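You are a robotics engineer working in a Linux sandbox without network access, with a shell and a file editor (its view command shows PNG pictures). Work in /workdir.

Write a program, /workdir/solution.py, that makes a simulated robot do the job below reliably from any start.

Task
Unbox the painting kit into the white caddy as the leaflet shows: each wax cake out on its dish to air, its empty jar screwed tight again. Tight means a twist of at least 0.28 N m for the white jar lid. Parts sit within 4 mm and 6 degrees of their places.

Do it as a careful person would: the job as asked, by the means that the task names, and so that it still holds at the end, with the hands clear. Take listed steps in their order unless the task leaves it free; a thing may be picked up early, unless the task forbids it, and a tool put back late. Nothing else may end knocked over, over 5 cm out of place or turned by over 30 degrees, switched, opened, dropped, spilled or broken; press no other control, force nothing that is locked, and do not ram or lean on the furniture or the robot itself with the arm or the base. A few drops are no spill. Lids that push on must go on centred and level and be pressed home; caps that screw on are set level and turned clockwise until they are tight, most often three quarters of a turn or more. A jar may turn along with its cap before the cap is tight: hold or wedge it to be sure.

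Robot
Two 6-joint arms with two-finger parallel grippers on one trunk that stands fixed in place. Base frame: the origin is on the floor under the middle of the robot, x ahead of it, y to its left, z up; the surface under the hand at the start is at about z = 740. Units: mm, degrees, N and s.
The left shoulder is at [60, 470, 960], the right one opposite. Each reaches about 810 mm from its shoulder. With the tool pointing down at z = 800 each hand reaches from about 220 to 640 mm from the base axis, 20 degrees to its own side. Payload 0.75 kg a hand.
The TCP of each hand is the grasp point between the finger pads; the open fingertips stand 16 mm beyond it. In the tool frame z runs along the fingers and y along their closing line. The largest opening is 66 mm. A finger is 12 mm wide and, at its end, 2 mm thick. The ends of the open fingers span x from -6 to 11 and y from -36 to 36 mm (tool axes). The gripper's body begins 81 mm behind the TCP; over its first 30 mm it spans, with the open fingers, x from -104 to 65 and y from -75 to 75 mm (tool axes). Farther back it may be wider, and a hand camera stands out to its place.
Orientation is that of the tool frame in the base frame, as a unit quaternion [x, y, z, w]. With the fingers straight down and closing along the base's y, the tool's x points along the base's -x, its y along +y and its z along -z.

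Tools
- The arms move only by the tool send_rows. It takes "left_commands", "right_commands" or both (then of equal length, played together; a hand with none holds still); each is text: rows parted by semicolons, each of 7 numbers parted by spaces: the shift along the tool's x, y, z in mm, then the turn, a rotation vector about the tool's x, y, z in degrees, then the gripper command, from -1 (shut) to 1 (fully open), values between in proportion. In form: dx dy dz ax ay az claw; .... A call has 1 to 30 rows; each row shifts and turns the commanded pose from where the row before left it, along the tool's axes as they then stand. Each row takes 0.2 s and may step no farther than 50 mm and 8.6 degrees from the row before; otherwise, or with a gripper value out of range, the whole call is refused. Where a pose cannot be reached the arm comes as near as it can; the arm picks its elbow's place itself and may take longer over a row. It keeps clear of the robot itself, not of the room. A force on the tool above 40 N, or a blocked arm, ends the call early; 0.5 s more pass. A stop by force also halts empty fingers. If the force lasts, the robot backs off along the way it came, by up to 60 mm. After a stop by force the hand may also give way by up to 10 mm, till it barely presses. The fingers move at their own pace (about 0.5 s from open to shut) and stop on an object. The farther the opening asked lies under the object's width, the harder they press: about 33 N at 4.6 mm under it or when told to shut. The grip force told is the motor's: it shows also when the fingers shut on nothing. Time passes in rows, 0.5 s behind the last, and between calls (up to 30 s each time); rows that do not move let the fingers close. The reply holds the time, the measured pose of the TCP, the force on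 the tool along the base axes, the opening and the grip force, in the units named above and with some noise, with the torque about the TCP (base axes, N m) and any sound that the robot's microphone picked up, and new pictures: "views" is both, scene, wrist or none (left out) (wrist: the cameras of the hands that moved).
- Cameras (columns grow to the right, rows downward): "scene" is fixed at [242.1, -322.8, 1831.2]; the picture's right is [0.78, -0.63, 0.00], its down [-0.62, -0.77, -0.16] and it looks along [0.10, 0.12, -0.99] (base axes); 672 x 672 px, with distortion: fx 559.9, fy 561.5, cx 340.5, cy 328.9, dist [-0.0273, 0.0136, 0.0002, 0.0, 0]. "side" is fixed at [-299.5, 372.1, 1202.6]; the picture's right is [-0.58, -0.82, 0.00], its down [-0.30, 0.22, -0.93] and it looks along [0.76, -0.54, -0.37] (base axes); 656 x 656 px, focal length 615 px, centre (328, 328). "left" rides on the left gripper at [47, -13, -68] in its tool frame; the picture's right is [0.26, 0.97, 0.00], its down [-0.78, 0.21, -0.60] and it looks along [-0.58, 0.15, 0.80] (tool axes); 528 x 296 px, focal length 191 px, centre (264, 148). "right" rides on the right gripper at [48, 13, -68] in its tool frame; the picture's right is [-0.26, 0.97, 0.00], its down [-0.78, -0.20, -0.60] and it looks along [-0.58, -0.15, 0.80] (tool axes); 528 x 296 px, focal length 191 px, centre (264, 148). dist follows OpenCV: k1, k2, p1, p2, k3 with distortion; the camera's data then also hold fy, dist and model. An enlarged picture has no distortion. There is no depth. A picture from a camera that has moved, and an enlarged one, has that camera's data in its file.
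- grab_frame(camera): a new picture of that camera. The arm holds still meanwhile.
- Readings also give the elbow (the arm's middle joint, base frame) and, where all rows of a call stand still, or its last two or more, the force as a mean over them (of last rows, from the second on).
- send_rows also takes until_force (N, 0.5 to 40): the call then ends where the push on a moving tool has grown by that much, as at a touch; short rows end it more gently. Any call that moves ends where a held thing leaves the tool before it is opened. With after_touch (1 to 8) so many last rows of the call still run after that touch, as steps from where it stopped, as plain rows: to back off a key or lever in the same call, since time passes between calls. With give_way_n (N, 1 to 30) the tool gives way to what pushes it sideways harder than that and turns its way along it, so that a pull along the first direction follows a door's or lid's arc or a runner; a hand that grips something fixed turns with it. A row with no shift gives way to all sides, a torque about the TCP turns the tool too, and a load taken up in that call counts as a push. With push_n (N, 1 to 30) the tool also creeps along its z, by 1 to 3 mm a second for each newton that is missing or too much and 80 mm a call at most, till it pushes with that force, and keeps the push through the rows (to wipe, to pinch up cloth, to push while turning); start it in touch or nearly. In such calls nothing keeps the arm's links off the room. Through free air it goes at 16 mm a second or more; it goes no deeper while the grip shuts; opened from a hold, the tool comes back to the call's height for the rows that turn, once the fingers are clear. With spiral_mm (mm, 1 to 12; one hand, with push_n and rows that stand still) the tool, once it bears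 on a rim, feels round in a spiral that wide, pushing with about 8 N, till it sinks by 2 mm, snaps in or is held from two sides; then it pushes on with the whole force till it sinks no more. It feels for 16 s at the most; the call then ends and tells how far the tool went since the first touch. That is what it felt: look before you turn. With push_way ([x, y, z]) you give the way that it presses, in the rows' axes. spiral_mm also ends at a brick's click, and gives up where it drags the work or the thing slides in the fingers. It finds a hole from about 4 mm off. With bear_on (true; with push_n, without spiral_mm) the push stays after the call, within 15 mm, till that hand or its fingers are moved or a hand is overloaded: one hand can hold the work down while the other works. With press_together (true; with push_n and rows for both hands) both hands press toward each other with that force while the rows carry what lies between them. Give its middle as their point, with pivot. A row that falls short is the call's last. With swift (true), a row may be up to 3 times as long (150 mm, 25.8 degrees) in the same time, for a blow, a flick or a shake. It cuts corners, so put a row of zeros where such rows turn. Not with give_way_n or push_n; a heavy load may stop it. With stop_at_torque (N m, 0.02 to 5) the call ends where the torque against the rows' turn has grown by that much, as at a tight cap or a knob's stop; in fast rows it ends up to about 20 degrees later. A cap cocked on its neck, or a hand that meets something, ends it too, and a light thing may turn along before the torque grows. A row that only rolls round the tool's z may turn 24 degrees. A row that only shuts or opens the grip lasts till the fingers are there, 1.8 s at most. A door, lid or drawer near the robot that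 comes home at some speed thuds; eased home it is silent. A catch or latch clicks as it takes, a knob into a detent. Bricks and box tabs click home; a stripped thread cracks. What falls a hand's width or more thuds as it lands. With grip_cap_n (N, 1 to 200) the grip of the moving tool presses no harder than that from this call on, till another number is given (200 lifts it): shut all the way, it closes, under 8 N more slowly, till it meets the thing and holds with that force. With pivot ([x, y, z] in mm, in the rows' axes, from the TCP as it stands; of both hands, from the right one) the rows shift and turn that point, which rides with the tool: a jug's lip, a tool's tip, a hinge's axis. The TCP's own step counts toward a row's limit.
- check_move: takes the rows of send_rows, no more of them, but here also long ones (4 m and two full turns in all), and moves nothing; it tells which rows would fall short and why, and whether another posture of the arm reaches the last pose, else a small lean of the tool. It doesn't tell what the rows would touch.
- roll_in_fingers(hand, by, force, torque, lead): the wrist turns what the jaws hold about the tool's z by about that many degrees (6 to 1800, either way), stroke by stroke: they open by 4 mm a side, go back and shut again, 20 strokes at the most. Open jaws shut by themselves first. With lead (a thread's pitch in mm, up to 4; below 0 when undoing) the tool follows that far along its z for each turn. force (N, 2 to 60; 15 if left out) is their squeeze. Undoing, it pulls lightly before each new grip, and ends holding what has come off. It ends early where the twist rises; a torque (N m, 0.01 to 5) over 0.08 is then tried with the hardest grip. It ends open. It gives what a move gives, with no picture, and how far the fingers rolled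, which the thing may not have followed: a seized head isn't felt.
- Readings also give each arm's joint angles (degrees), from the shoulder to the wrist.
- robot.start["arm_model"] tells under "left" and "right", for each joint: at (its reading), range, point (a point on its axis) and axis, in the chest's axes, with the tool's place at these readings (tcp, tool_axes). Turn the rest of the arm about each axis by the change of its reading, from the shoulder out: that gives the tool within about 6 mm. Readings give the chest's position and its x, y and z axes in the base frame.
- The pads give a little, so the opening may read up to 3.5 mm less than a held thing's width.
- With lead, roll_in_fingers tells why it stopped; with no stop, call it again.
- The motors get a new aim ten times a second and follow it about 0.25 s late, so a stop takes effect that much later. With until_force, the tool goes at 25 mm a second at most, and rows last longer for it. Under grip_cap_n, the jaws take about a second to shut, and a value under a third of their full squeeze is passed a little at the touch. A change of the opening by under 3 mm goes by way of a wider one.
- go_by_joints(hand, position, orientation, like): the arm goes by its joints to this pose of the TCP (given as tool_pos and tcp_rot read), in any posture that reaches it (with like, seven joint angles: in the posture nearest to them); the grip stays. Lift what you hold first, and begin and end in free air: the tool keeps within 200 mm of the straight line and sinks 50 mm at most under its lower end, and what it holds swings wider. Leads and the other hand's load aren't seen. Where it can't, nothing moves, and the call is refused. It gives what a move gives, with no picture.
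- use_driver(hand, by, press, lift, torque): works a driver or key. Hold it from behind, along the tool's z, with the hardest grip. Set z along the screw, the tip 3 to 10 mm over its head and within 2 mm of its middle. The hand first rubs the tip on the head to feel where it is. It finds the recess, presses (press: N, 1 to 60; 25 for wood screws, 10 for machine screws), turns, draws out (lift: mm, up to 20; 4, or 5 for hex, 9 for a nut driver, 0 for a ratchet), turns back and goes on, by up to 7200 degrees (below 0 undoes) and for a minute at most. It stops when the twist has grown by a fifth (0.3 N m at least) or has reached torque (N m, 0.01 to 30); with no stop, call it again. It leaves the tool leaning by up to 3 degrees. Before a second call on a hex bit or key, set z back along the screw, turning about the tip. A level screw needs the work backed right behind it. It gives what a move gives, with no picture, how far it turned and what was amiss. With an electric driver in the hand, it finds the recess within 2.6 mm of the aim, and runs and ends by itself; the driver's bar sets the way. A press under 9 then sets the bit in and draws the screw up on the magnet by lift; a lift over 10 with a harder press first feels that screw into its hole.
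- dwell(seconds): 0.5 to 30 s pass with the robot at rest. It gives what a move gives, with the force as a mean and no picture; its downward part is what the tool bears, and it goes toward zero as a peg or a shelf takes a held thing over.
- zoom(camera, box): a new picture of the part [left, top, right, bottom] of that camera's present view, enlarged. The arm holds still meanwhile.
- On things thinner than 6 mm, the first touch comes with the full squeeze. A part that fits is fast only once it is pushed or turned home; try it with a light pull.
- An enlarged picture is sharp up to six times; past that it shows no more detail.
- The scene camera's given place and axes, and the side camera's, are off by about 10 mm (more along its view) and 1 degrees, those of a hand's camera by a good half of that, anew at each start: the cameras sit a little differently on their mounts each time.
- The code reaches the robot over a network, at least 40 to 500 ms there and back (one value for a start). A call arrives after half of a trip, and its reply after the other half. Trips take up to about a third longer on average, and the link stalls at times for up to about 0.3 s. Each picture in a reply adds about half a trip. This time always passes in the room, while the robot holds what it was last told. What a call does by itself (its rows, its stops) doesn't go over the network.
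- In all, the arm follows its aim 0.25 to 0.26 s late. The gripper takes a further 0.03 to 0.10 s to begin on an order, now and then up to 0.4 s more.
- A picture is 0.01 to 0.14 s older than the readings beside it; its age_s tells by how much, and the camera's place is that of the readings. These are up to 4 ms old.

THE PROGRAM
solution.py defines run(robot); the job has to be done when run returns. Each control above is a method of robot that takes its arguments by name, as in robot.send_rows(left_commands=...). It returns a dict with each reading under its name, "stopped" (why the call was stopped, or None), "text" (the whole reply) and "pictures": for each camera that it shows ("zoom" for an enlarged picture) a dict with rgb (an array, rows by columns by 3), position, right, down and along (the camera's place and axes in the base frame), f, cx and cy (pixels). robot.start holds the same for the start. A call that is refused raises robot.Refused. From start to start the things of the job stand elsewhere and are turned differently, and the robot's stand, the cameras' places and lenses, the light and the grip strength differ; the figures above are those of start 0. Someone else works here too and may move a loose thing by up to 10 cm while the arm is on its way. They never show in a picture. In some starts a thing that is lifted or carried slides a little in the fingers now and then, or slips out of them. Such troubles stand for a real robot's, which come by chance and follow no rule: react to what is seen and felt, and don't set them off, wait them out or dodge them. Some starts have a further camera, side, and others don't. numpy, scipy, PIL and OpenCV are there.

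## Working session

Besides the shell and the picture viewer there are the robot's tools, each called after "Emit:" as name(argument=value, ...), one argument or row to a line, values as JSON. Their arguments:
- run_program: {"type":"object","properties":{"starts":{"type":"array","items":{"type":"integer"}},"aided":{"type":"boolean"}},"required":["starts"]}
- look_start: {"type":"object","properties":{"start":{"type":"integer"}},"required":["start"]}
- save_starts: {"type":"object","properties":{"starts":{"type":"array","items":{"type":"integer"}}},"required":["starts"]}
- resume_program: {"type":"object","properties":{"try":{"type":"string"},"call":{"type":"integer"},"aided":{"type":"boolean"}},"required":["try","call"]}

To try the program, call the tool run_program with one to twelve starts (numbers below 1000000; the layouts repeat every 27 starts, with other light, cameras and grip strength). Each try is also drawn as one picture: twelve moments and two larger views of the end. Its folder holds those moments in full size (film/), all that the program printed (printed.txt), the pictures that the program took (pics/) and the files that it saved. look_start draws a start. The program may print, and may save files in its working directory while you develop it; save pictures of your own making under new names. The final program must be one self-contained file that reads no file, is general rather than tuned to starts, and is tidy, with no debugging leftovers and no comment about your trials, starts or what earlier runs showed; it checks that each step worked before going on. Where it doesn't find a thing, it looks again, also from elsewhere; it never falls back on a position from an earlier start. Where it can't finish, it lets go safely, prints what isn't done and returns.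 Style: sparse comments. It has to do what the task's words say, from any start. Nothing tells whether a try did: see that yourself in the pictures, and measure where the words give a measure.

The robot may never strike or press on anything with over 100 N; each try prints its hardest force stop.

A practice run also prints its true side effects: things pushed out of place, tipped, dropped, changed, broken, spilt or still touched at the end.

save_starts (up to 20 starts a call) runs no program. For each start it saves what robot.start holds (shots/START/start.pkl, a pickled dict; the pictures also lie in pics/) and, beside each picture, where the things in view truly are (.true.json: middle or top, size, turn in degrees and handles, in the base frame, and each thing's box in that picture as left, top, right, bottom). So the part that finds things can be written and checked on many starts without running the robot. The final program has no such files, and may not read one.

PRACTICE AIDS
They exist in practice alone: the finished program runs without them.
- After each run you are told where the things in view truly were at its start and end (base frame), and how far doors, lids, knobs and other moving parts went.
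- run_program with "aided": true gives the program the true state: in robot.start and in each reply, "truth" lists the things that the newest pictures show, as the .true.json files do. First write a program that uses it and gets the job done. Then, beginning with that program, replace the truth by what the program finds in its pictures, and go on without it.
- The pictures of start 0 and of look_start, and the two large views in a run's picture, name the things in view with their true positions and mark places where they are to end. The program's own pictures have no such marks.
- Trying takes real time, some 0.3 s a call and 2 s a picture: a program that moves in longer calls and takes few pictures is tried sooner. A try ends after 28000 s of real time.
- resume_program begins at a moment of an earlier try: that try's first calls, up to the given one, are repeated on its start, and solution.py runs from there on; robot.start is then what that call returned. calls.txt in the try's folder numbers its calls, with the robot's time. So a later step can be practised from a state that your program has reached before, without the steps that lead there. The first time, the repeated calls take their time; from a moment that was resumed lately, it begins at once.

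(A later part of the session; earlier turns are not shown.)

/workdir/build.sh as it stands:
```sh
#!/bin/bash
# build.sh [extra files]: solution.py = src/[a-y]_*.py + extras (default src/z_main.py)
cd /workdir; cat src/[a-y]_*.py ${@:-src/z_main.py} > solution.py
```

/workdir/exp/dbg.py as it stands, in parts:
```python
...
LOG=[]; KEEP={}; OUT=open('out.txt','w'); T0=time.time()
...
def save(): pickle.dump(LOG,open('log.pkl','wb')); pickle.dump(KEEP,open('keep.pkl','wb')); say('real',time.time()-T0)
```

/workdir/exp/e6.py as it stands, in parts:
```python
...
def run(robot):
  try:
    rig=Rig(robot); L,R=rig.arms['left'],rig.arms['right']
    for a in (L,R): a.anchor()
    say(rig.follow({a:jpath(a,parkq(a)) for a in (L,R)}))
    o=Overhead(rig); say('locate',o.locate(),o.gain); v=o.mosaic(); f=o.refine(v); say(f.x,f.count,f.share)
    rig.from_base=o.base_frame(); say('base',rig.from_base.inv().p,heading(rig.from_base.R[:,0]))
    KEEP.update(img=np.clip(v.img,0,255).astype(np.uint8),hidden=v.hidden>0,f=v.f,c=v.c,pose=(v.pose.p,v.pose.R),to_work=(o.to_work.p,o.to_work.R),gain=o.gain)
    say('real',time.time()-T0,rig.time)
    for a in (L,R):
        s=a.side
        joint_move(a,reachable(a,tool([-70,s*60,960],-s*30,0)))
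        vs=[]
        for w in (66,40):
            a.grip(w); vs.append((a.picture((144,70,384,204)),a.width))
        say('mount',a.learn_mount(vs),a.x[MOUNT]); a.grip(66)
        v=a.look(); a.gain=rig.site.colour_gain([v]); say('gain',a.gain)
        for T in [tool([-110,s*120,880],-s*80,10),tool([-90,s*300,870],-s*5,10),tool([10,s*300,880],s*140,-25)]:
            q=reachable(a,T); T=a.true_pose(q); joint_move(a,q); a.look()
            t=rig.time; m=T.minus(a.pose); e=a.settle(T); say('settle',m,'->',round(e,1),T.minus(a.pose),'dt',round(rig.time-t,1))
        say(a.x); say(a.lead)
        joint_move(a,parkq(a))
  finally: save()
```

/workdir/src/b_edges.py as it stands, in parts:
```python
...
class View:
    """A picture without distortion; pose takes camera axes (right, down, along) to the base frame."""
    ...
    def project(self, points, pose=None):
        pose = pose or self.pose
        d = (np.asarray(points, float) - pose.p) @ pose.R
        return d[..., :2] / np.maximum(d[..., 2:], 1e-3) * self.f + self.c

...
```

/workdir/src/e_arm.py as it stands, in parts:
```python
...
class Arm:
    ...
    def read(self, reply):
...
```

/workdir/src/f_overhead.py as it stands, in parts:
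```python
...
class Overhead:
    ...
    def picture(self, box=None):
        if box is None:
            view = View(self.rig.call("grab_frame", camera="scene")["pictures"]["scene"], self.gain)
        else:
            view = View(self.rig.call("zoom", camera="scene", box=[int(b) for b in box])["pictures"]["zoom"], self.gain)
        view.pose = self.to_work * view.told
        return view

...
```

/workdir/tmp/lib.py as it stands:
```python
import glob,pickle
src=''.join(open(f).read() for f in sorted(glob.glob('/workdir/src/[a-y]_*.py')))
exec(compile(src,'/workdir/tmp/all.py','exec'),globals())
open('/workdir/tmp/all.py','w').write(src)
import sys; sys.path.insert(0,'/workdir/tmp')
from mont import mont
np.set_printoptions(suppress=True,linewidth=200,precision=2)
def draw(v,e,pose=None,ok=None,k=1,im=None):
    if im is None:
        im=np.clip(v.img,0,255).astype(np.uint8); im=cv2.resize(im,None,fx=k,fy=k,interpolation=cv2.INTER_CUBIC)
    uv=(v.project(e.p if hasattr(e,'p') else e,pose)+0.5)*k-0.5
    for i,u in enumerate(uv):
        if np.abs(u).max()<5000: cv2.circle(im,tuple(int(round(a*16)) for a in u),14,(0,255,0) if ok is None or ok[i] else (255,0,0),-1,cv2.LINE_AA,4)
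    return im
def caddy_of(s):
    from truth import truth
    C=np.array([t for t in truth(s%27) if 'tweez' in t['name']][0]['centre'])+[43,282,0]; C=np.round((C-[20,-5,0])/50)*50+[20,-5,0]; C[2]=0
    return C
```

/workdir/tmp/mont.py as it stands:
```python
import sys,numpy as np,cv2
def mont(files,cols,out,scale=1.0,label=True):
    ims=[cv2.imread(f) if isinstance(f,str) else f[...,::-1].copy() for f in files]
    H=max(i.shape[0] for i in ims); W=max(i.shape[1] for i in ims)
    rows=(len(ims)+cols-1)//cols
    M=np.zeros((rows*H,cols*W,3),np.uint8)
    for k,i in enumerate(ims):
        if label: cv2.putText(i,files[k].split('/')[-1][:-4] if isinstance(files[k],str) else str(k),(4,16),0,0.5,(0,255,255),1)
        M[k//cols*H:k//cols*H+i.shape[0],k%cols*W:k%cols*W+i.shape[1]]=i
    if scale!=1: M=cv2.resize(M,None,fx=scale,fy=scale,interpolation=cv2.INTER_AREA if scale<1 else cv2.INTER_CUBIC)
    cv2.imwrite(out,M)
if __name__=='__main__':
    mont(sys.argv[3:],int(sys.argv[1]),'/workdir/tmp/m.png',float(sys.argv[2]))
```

Emit:
run_program(
  starts=[27,28],
  aided=true,
)

```text
start 27: the program ran to its end; ended at 103 s after 59 calls; force stops 0; side effects: none; picture: runs/011_start27/film.png
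truly, at the start (base frame, mm): wax jar middle [391.0, 209.0, 767.0], turned -45.0 degrees; pink wax cake middle [365.0, 175.0, 758.0], turned -90.0 degrees; lilac sorting tray middle [423.0, 80.0, 761.0], turned -116.0 degrees; pink placing pen middle [427.0, -382.0, 778.0], turned 90.0 degrees; pink drill tube middle [551.0, -584.0, 767.0], turned 128.0 degrees; wax jar middle [339.0, 264.0, 754.0], turned -142.0 degrees; blue wax cake middle [365.0, 79.0, 758.0], turned -90.0 degrees; lilac sorting tray middle [521.0, 135.0, 761.0], turned -79.0 degrees; blue placing pen middle [427.0, -492.0, 778.0], turned 90.0 degrees; blue drill tube middle [478.0, -346.0, 780.0], turned 7.0 degrees; guarded tweezers middle [427.0, -437.0, 774.0], turned 90.0 degrees; white jar lid middle [391.0, 209.0, 778.0], turned -45.0 degrees; white jar lid middle [339.0, 264.0, 765.0], turned -142.0 degrees; purple kit carton middle [445.0, 127.0, 759.0], turned -90.0 degrees; unboxing project board middle [445.0, -155.0, 744.0], turned -90.0 degrees; white desk caddy middle [470.0, -155.0, 775.0], turned -90.0 degrees
truly, at the end (base frame, mm): wax jar middle [391.0, 209.0, 767.0], turned -45.0 degrees; pink wax cake middle [365.0, 175.0, 758.0], turned -90.0 degrees; lilac sorting tray middle [423.0, 80.0, 761.0], turned -116.0 degrees; pink placing pen middle [427.0, -382.0, 778.0], turned 90.0 degrees; pink drill tube middle [551.0, -584.0, 767.0], turned 128.0 degrees; wax jar middle [339.0, 264.0, 754.0], turned -142.0 degrees; blue wax cake middle [365.0, 79.0, 758.0], turned -90.0 degrees; lilac sorting tray middle [521.0, 135.0, 761.0], turned -79.0 degrees; blue placing pen middle [427.0, -492.0, 778.0], turned 90.0 degrees; blue drill tube middle [478.0, -346.0, 780.0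], turned 7.0 degrees; guarded tweezers middle [427.0, -437.0, 774.0], turned 90.0 degrees; white jar lid middle [391.0, 209.0, 778.0], turned -45.0 degrees; white jar lid middle [339.0, 264.0, 765.0], turned -142.0 degrees

start 28: the program ran to its end; ended at 81 s after 53 calls; force stops 0; side effects: none; picture: runs/011_start28/film.png
truly, at the start (base frame, mm): wax jar middle [288.0, 363.0, 758.0], turned 166.0 degrees; pink wax cake middle [315.0, 275.0, 758.0], turned -90.0 degrees; lilac sorting tray middle [400.0, 227.0, 761.0], turned -90.0 degrees; pink placing pen middle [377.0, -282.0, 778.0], turned 90.0 degrees; pink drill tube middle [261.0, -146.0, 776.0], turned -9.0 degrees; wax jar middle [320.0, 230.0, 767.0], turned 66.0 degrees; blue wax cake middle [315.0, 179.0, 758.0], turned -90.0 degrees; lilac sorting tray middle [480.0, 227.0, 761.0], turned -90.0 degrees; blue placing pen middle [377.0, -392.0, 778.0], turned 90.0 degrees; blue drill tube middle [552.0, -431.0, 776.0], turned -156.0 degrees; guarded tweezers middle [377.0, -337.0, 774.0], turned 90.0 degrees; white jar lid middle [288.0, 366.0, 769.0], turned 166.0 degrees; white jar lid middle [320.0, 230.0, 778.0], turned 66.0 degrees; white desk caddy middle [420.0, -55.0, 775.0], turned -90.0 degrees; purple kit carton middle [395.0, 227.0, 759.0], turned -90.0 degrees; unboxing project board middle [395.0, -55.0, 744.0], turned -90.0 degrees
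truly, at the end (base frame, mm): wax jar middle [288.0, 363.0, 758.0], turned 166.0 degrees; pink wax cake middle [315.0, 275.0, 758.0], turned -90.0 degrees; lilac sorting tray middle [400.0, 227.0, 761.0], turned -90.0 degrees; pink placing pen middle [377.0, -282.0, 778.0], turned 90.0 degrees; pink drill tube middle [261.0, -146.0, 776.0], turned -9.0 degrees; wax jar middle [320.0, 230.0, 767.0], turned 66.0 degrees; blue wax cake middle [315.0, 179.0, 758.0], turned -90.0 degrees; lilac sorting tray middle [480.0, 227.0, 761.0], turned -90.0 degrees; blue placing pen middle [377.0, -392.0, 778.0], turned 90.0 degrees; blue drill tube middle [552.0, -431.0, 776.0], turned -156.0 degrees; guarded tweezers middle [377.0, -337.0, 774.0], turned 90.0 degrees; white jar lid middle [288.0, 366.0, 769.0], turned 166.0 degrees; white jar lid middle [320.0, 230.0, 778.0], turned 66.0 degrees; purple kit carton middle [395.0, 227.0, 759.0], turned -90.0 degrees; upturned carton top middle [395.0, -337.0, 763.0], turned -90.0 degrees; unboxing project board middle [395.0, -55.0, 744.0], turned -90.0 degrees
```

```bash
cd /workdir; for d in runs/011_*; do cat $d/out.txt | tr -s ' ' | cut -c1-250; done
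```

```text
True
locate True [0.99 0.98 0.93]
[-7.38 2.71 -0.07 -0.12 -0.29 -0.03] 1026 0.9482439926062847
base [ 472.59 -160.4 0. ] 0.17657675113649343
real 21.719369888305664 6.4
mount True [ 6.81 -1.82 -6.54 -0.07 0.27 -0.33]
 look 20 left True [ 6.21 -2.92 -0.35 0.43 0.77 -2.77]
gain [0.96 0.97 0.97]
 look 22 left True [ 0.65 0.52 0.43 -0.09 -0.02 -0.07]
settle [ 0.15 -2.01 1.27 -0.36 -0.21 -0.28] -> 0.9 [ 0.25 -0.5 1.57 -0.04 -0.08 -0.03] dt 5.2
 look 29 left True [-1.14 0.66 -0.23 0.01 -0.02 0.01]
settle [ 0.42 0.35 -0.09 0.43 0.17 -0.04] -> 0.9 [ 0.42 0.35 -0.09 0.43 0.17 -0.04] dt 0.0
 look 31 left True [ 0.25 -0.05 0.43 -0.09 0.03 -0.01]
settle [ 0.01 -0.43 0.37 -1.44 1.14 4.31] -> 4.8 [-0.51 0.65 -0.31 -1.52 1.38 4.34] dt 12.3
[ 9.93 -4.13 0.65 0. -0.04 -0.03 0.02 -0.11 0.35 0.55 0.34 -2.76 0. -0.01 0.07 0. -0.01 0. 0.08 0.03 0.04 0.04 -0.03 6.76 -1.85 -6.57 -0.09 0.3 -0.34 0. 0.03 0.14 -0.02
 0.02 -0. ]
[[-0.15 -2.04 -0.82 -0.22 -0.19 -0.2 ]
 [ 0.15 -0.42 -0.22 0.14 0.16 1.5 ]]
mount True [-4.86 0.75 7.19 -0.35 -0.05 0.71]
 look 46 right True [ 1.66 -5.14 0.59 1.05 0.77 2.38]
gain [1.15 1.09 1.05]
 look 48 right True [-0.79 1.04 -0. -0.12 -0.05 0.2 ]
settle [-0.22 -0.92 0.77 0.32 0.05 -0.02] -> 0.4 [-0.26 -0.04 0.74 -0.1 -0.18 -0.06] dt 1.4
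 look 51 right True [-1.21 -0.75 -0.09 -0.09 -0.01 0.06]
settle [ 1.39 1.07 0.58 0.03 -0.05 -0.13] -> 0.5 [-0.14 -0.13 -0.55 -0.29 0.35 -0.04] dt 4.4
 look 57 right True [ 0.03 -0.08 -0.08 -0.08 0. -0.01]
settle [-0.42 -0.36 0.22 -0.05 0.09 0.16] -> 0.9 [-0.42 -0.36 0.22 -0.05 0.09 0.16] dt 0.0
[ 1.41 -5.61 -0.08 0.1 0.13 -0.23 -0.16 0.05 -0.17 0.97 0.21 -2.98 0. 0. -0.02 0.01 0.02 0. 0.01 0.02 -0.02 -0.1 0.02 -4.75 0.35 7.13 -0.58 -0.1 0.59 0.03 -0.01 -0.04 -0.03
 -0. -0. ]
[[ 0.07 -2.06 -0.87 -0.36 -0.22 -0.08]
 [ 0.22 -0.3 -0.02 -0.03 0.21 0.52]]
real 107.4301495552063
True
locate True [0.98 0.95 0.94]
[ 4.5 -1.98 0.11 0.08 0.18 -0.01] 1098 0.9699646643109541
base [419.08 -66.42 0. ] 0.04870621994887108
real 16.820570707321167 5.9
mount True [ 2.72 -5.72 -7.62 -0.46 -0.21 0.03]
 look 18 left True [-2.83 -9.97 0.86 -1.97 2.48 -0.85]
gain [0.97 0.97 1. ]
 look 20 left True [-0.5 0.02 0.24 -0.09 0.04 0.05]
settle [ 0.71 0.92 0.49 0.13 -0.27 0.19] -> 0.9 [-0.15 -0.5 0.57 -0.23 -0.01 0.11] dt 2.6
 look 25 left True [-2.64 0.46 -0.72 0.18 0.09 -0.03]
settle [ 2.12 0.75 1.32 -0.13 -0.07 0.07] -> 0.7 [ 0.34 -0.22 0.14 -0.29 -0.09 0.1 ] dt 0.9
 look 28 left True [-0.39 -0.17 0.53 -0.04 0.16 0.06]
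settle [ 0.11 0.04 1.95 -0.14 -0.35 -0.02] -> 0.8 [ 0.11 0.04 1.95 -0.14 -0.35 -0.02] dt 0.0
[ 1.44 -7.16 0.42 -0.06 0.01 0.39 -0.27 -0.15 0.27 3.3 -0.33 -1.45 0. 0. 0. -0.02 0.03 0. 0.08 -0.07 -0. 0.17 -0.02 2.91 -5.86 -7.44 -0.54 -0.38 -0.01 -0.12 0.03 0.29 -0.01
 0.07 0.02]
[[-0.17 -2.1 -0.71 -0.25 -0.26 -0.09]
 [ 0.09 -0.34 0.03 0.06 0.14 0.36]]
mount True [-0.24 0.2 -3.33 0.17 -0.32 -0.32]
 look 37 right True [ 0.25 -9.66 0.17 -0.75 -1.54 4.54]
gain [1.01 1.04 1.09]
 look 39 right True [-0.39 0.6 0.55 -0.07 0.08 0.16]
settle [ 0.06 -1.09 0.79 0.39 -0.05 -0.05] -> 1.0 [-0.45 -0.39 0.6 0.38 -0.07 -0.05] dt 0.9
 look 42 right True [-1.72 -0.48 -0.35 -0.15 0.1 0.06]
settle [ 1.68 0.03 0.75 0.16 -0.06 0.25] -> 0.8 [-0.49 0.05 -0.43 -0.15 0.11 -0.37] dt 1.6
 look 46 right True [-0.13 -0.2 -0.11 -0.14 -0.02 -0.02]
settle [-1.64 0.28 -0.36 -0.01 0.24 0.23] -> 0.6 [-0.09 -0.16 0.22 0.44 -0.03 -0.37] dt 4.0
[-2.53 -9.32 0.44 0.01 0.13 0.31 0.21 0.05 -0.06 -1.89 -0.3 -3.57 0. -0. -0.01 0. 0.01 -0. 0.06 -0.04 -0.06 -0.09 -0.01 -0.05 -0.14 -3.32 0.01 -0.44 -0.42 0.01 -0.01 -0.06 -0.05
 -0. -0. ]
[[-0.2 -2.22 -0.61 -0.02 -0.32 -0.39]
 [ 0.14 -0.37 0.06 -0.02 0.18 0.16]]
real 93.11095476150513
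```

```bash
cd /workdir && cat >> tmp/lib.py <<'E'
def mosaic_of(d):
    K=pickle.load(open(d+'/keep.pkl','rb')); R=K['pose'][1]
    v=View(dict(rgb=K['img'],f=K['f'],cx=K['c'][0]+.5,cy=K['c'][1]+.5,position=K['pose'][0],right=R[:,0],down=R[:,1],along=R[:,2])); v.hidden=K['hidden'].astype(np.float32)
    return v
def u8(img): return np.clip(img,0,255).astype(np.uint8)
def show(im,name='m'): cv2.imwrite(f'/workdir/tmp/{name}.png',np.ascontiguousarray(u8(im)[...,::-1]))
E
python3 - <<'E'
exec(open('/workdir/tmp/lib.py').read())
ims=[cv2.resize(mosaic_of(f'runs/011_start{s}').img,None,fx=0.62,fy=0.62,interpolation=cv2.INTER_AREA) for s in (27,28)]
show(np.vstack(ims))
E
```

```text
(no output)
```

View /workdir/tmp/m.png

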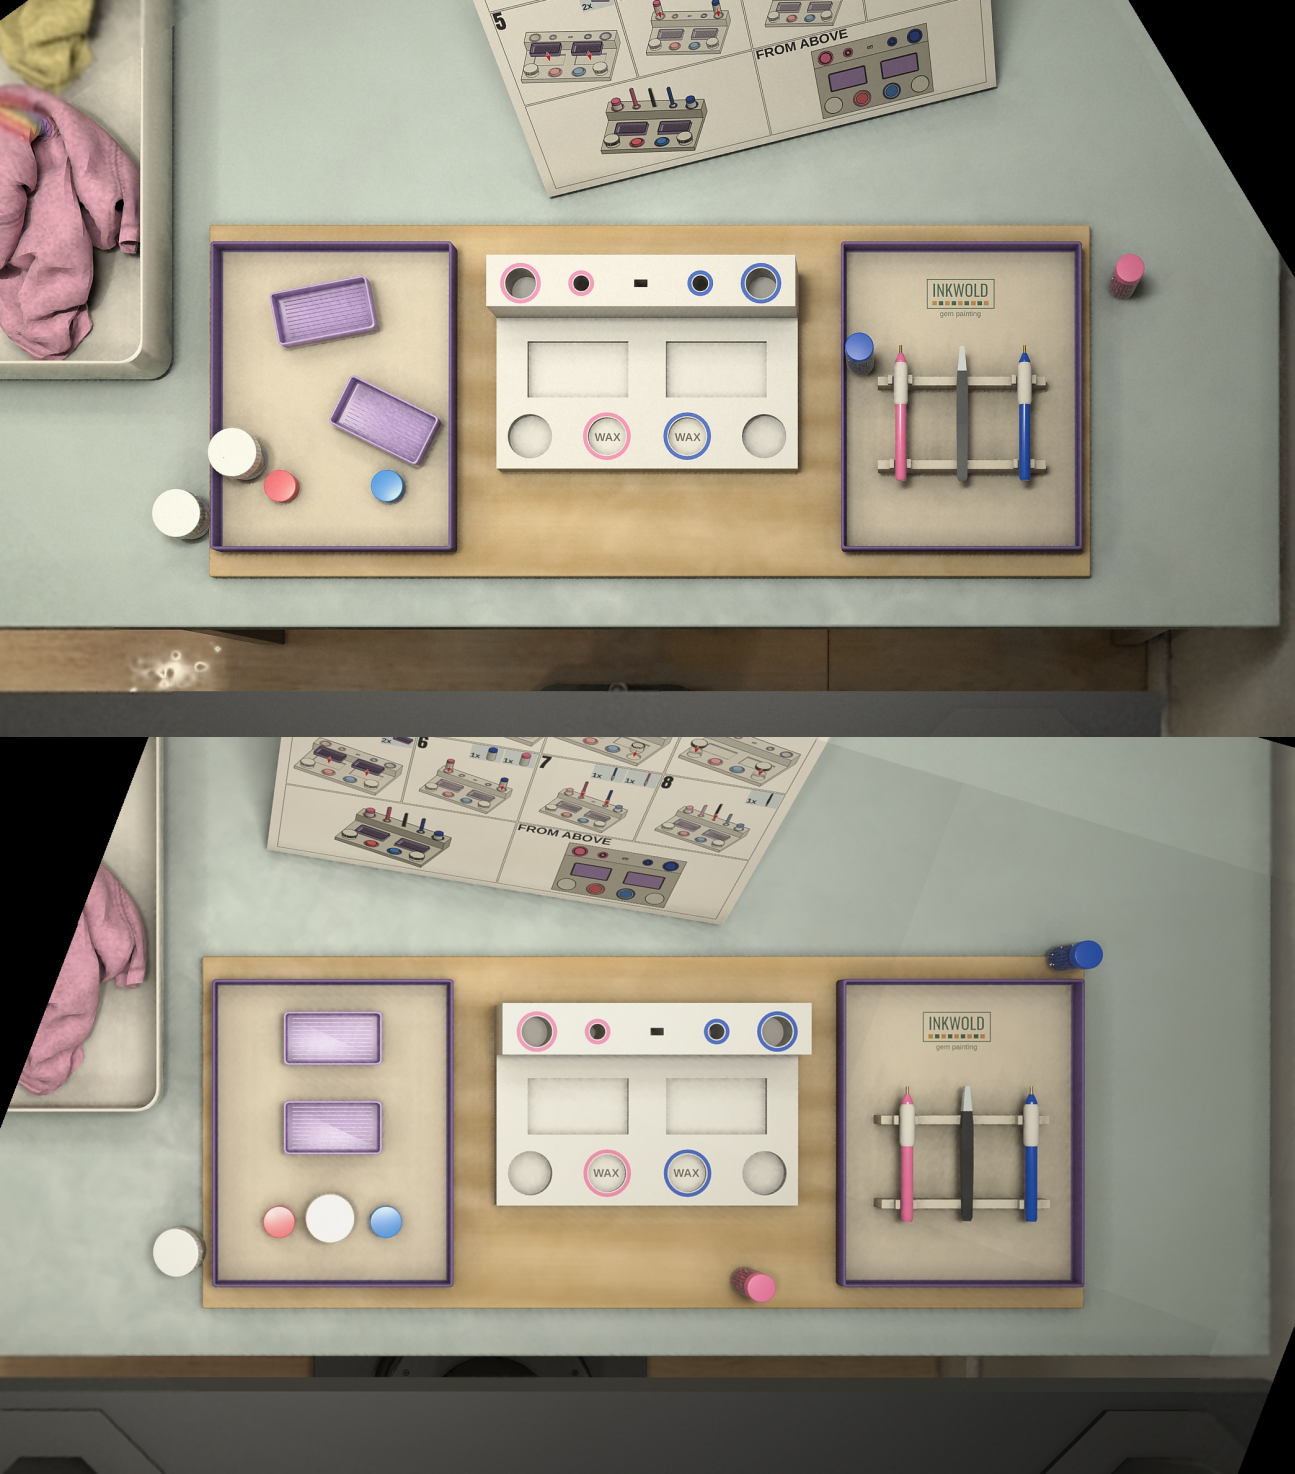

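```bash
cd /workdir
python3 - <<'E'
s=open('exp/e6.py').read()
s=s[:s.index("    for a in (L,R):\n        s=a.side")]+'''    C=rig.from_base
    whole=o.picture(); KEEP['truth']=[robot.start['truth'],rig.truth]
    for t in rig.truth:
        if t.get('tilt',0)>3 and any(k in t['name'] for k in ('wax jar','tube','cake','tray')):
            u=whole.project(C(t['centre'])); o.picture(np.r_[np.clip(u-50,0,570),np.clip(u-50,0,570)+100]); LOG[-1]['thing']=t
  finally: save()
'''
open('exp/e7.py','w').write(s)
E
./build.sh exp/dbg.py exp/e7.py
```

```text
(no output)
```

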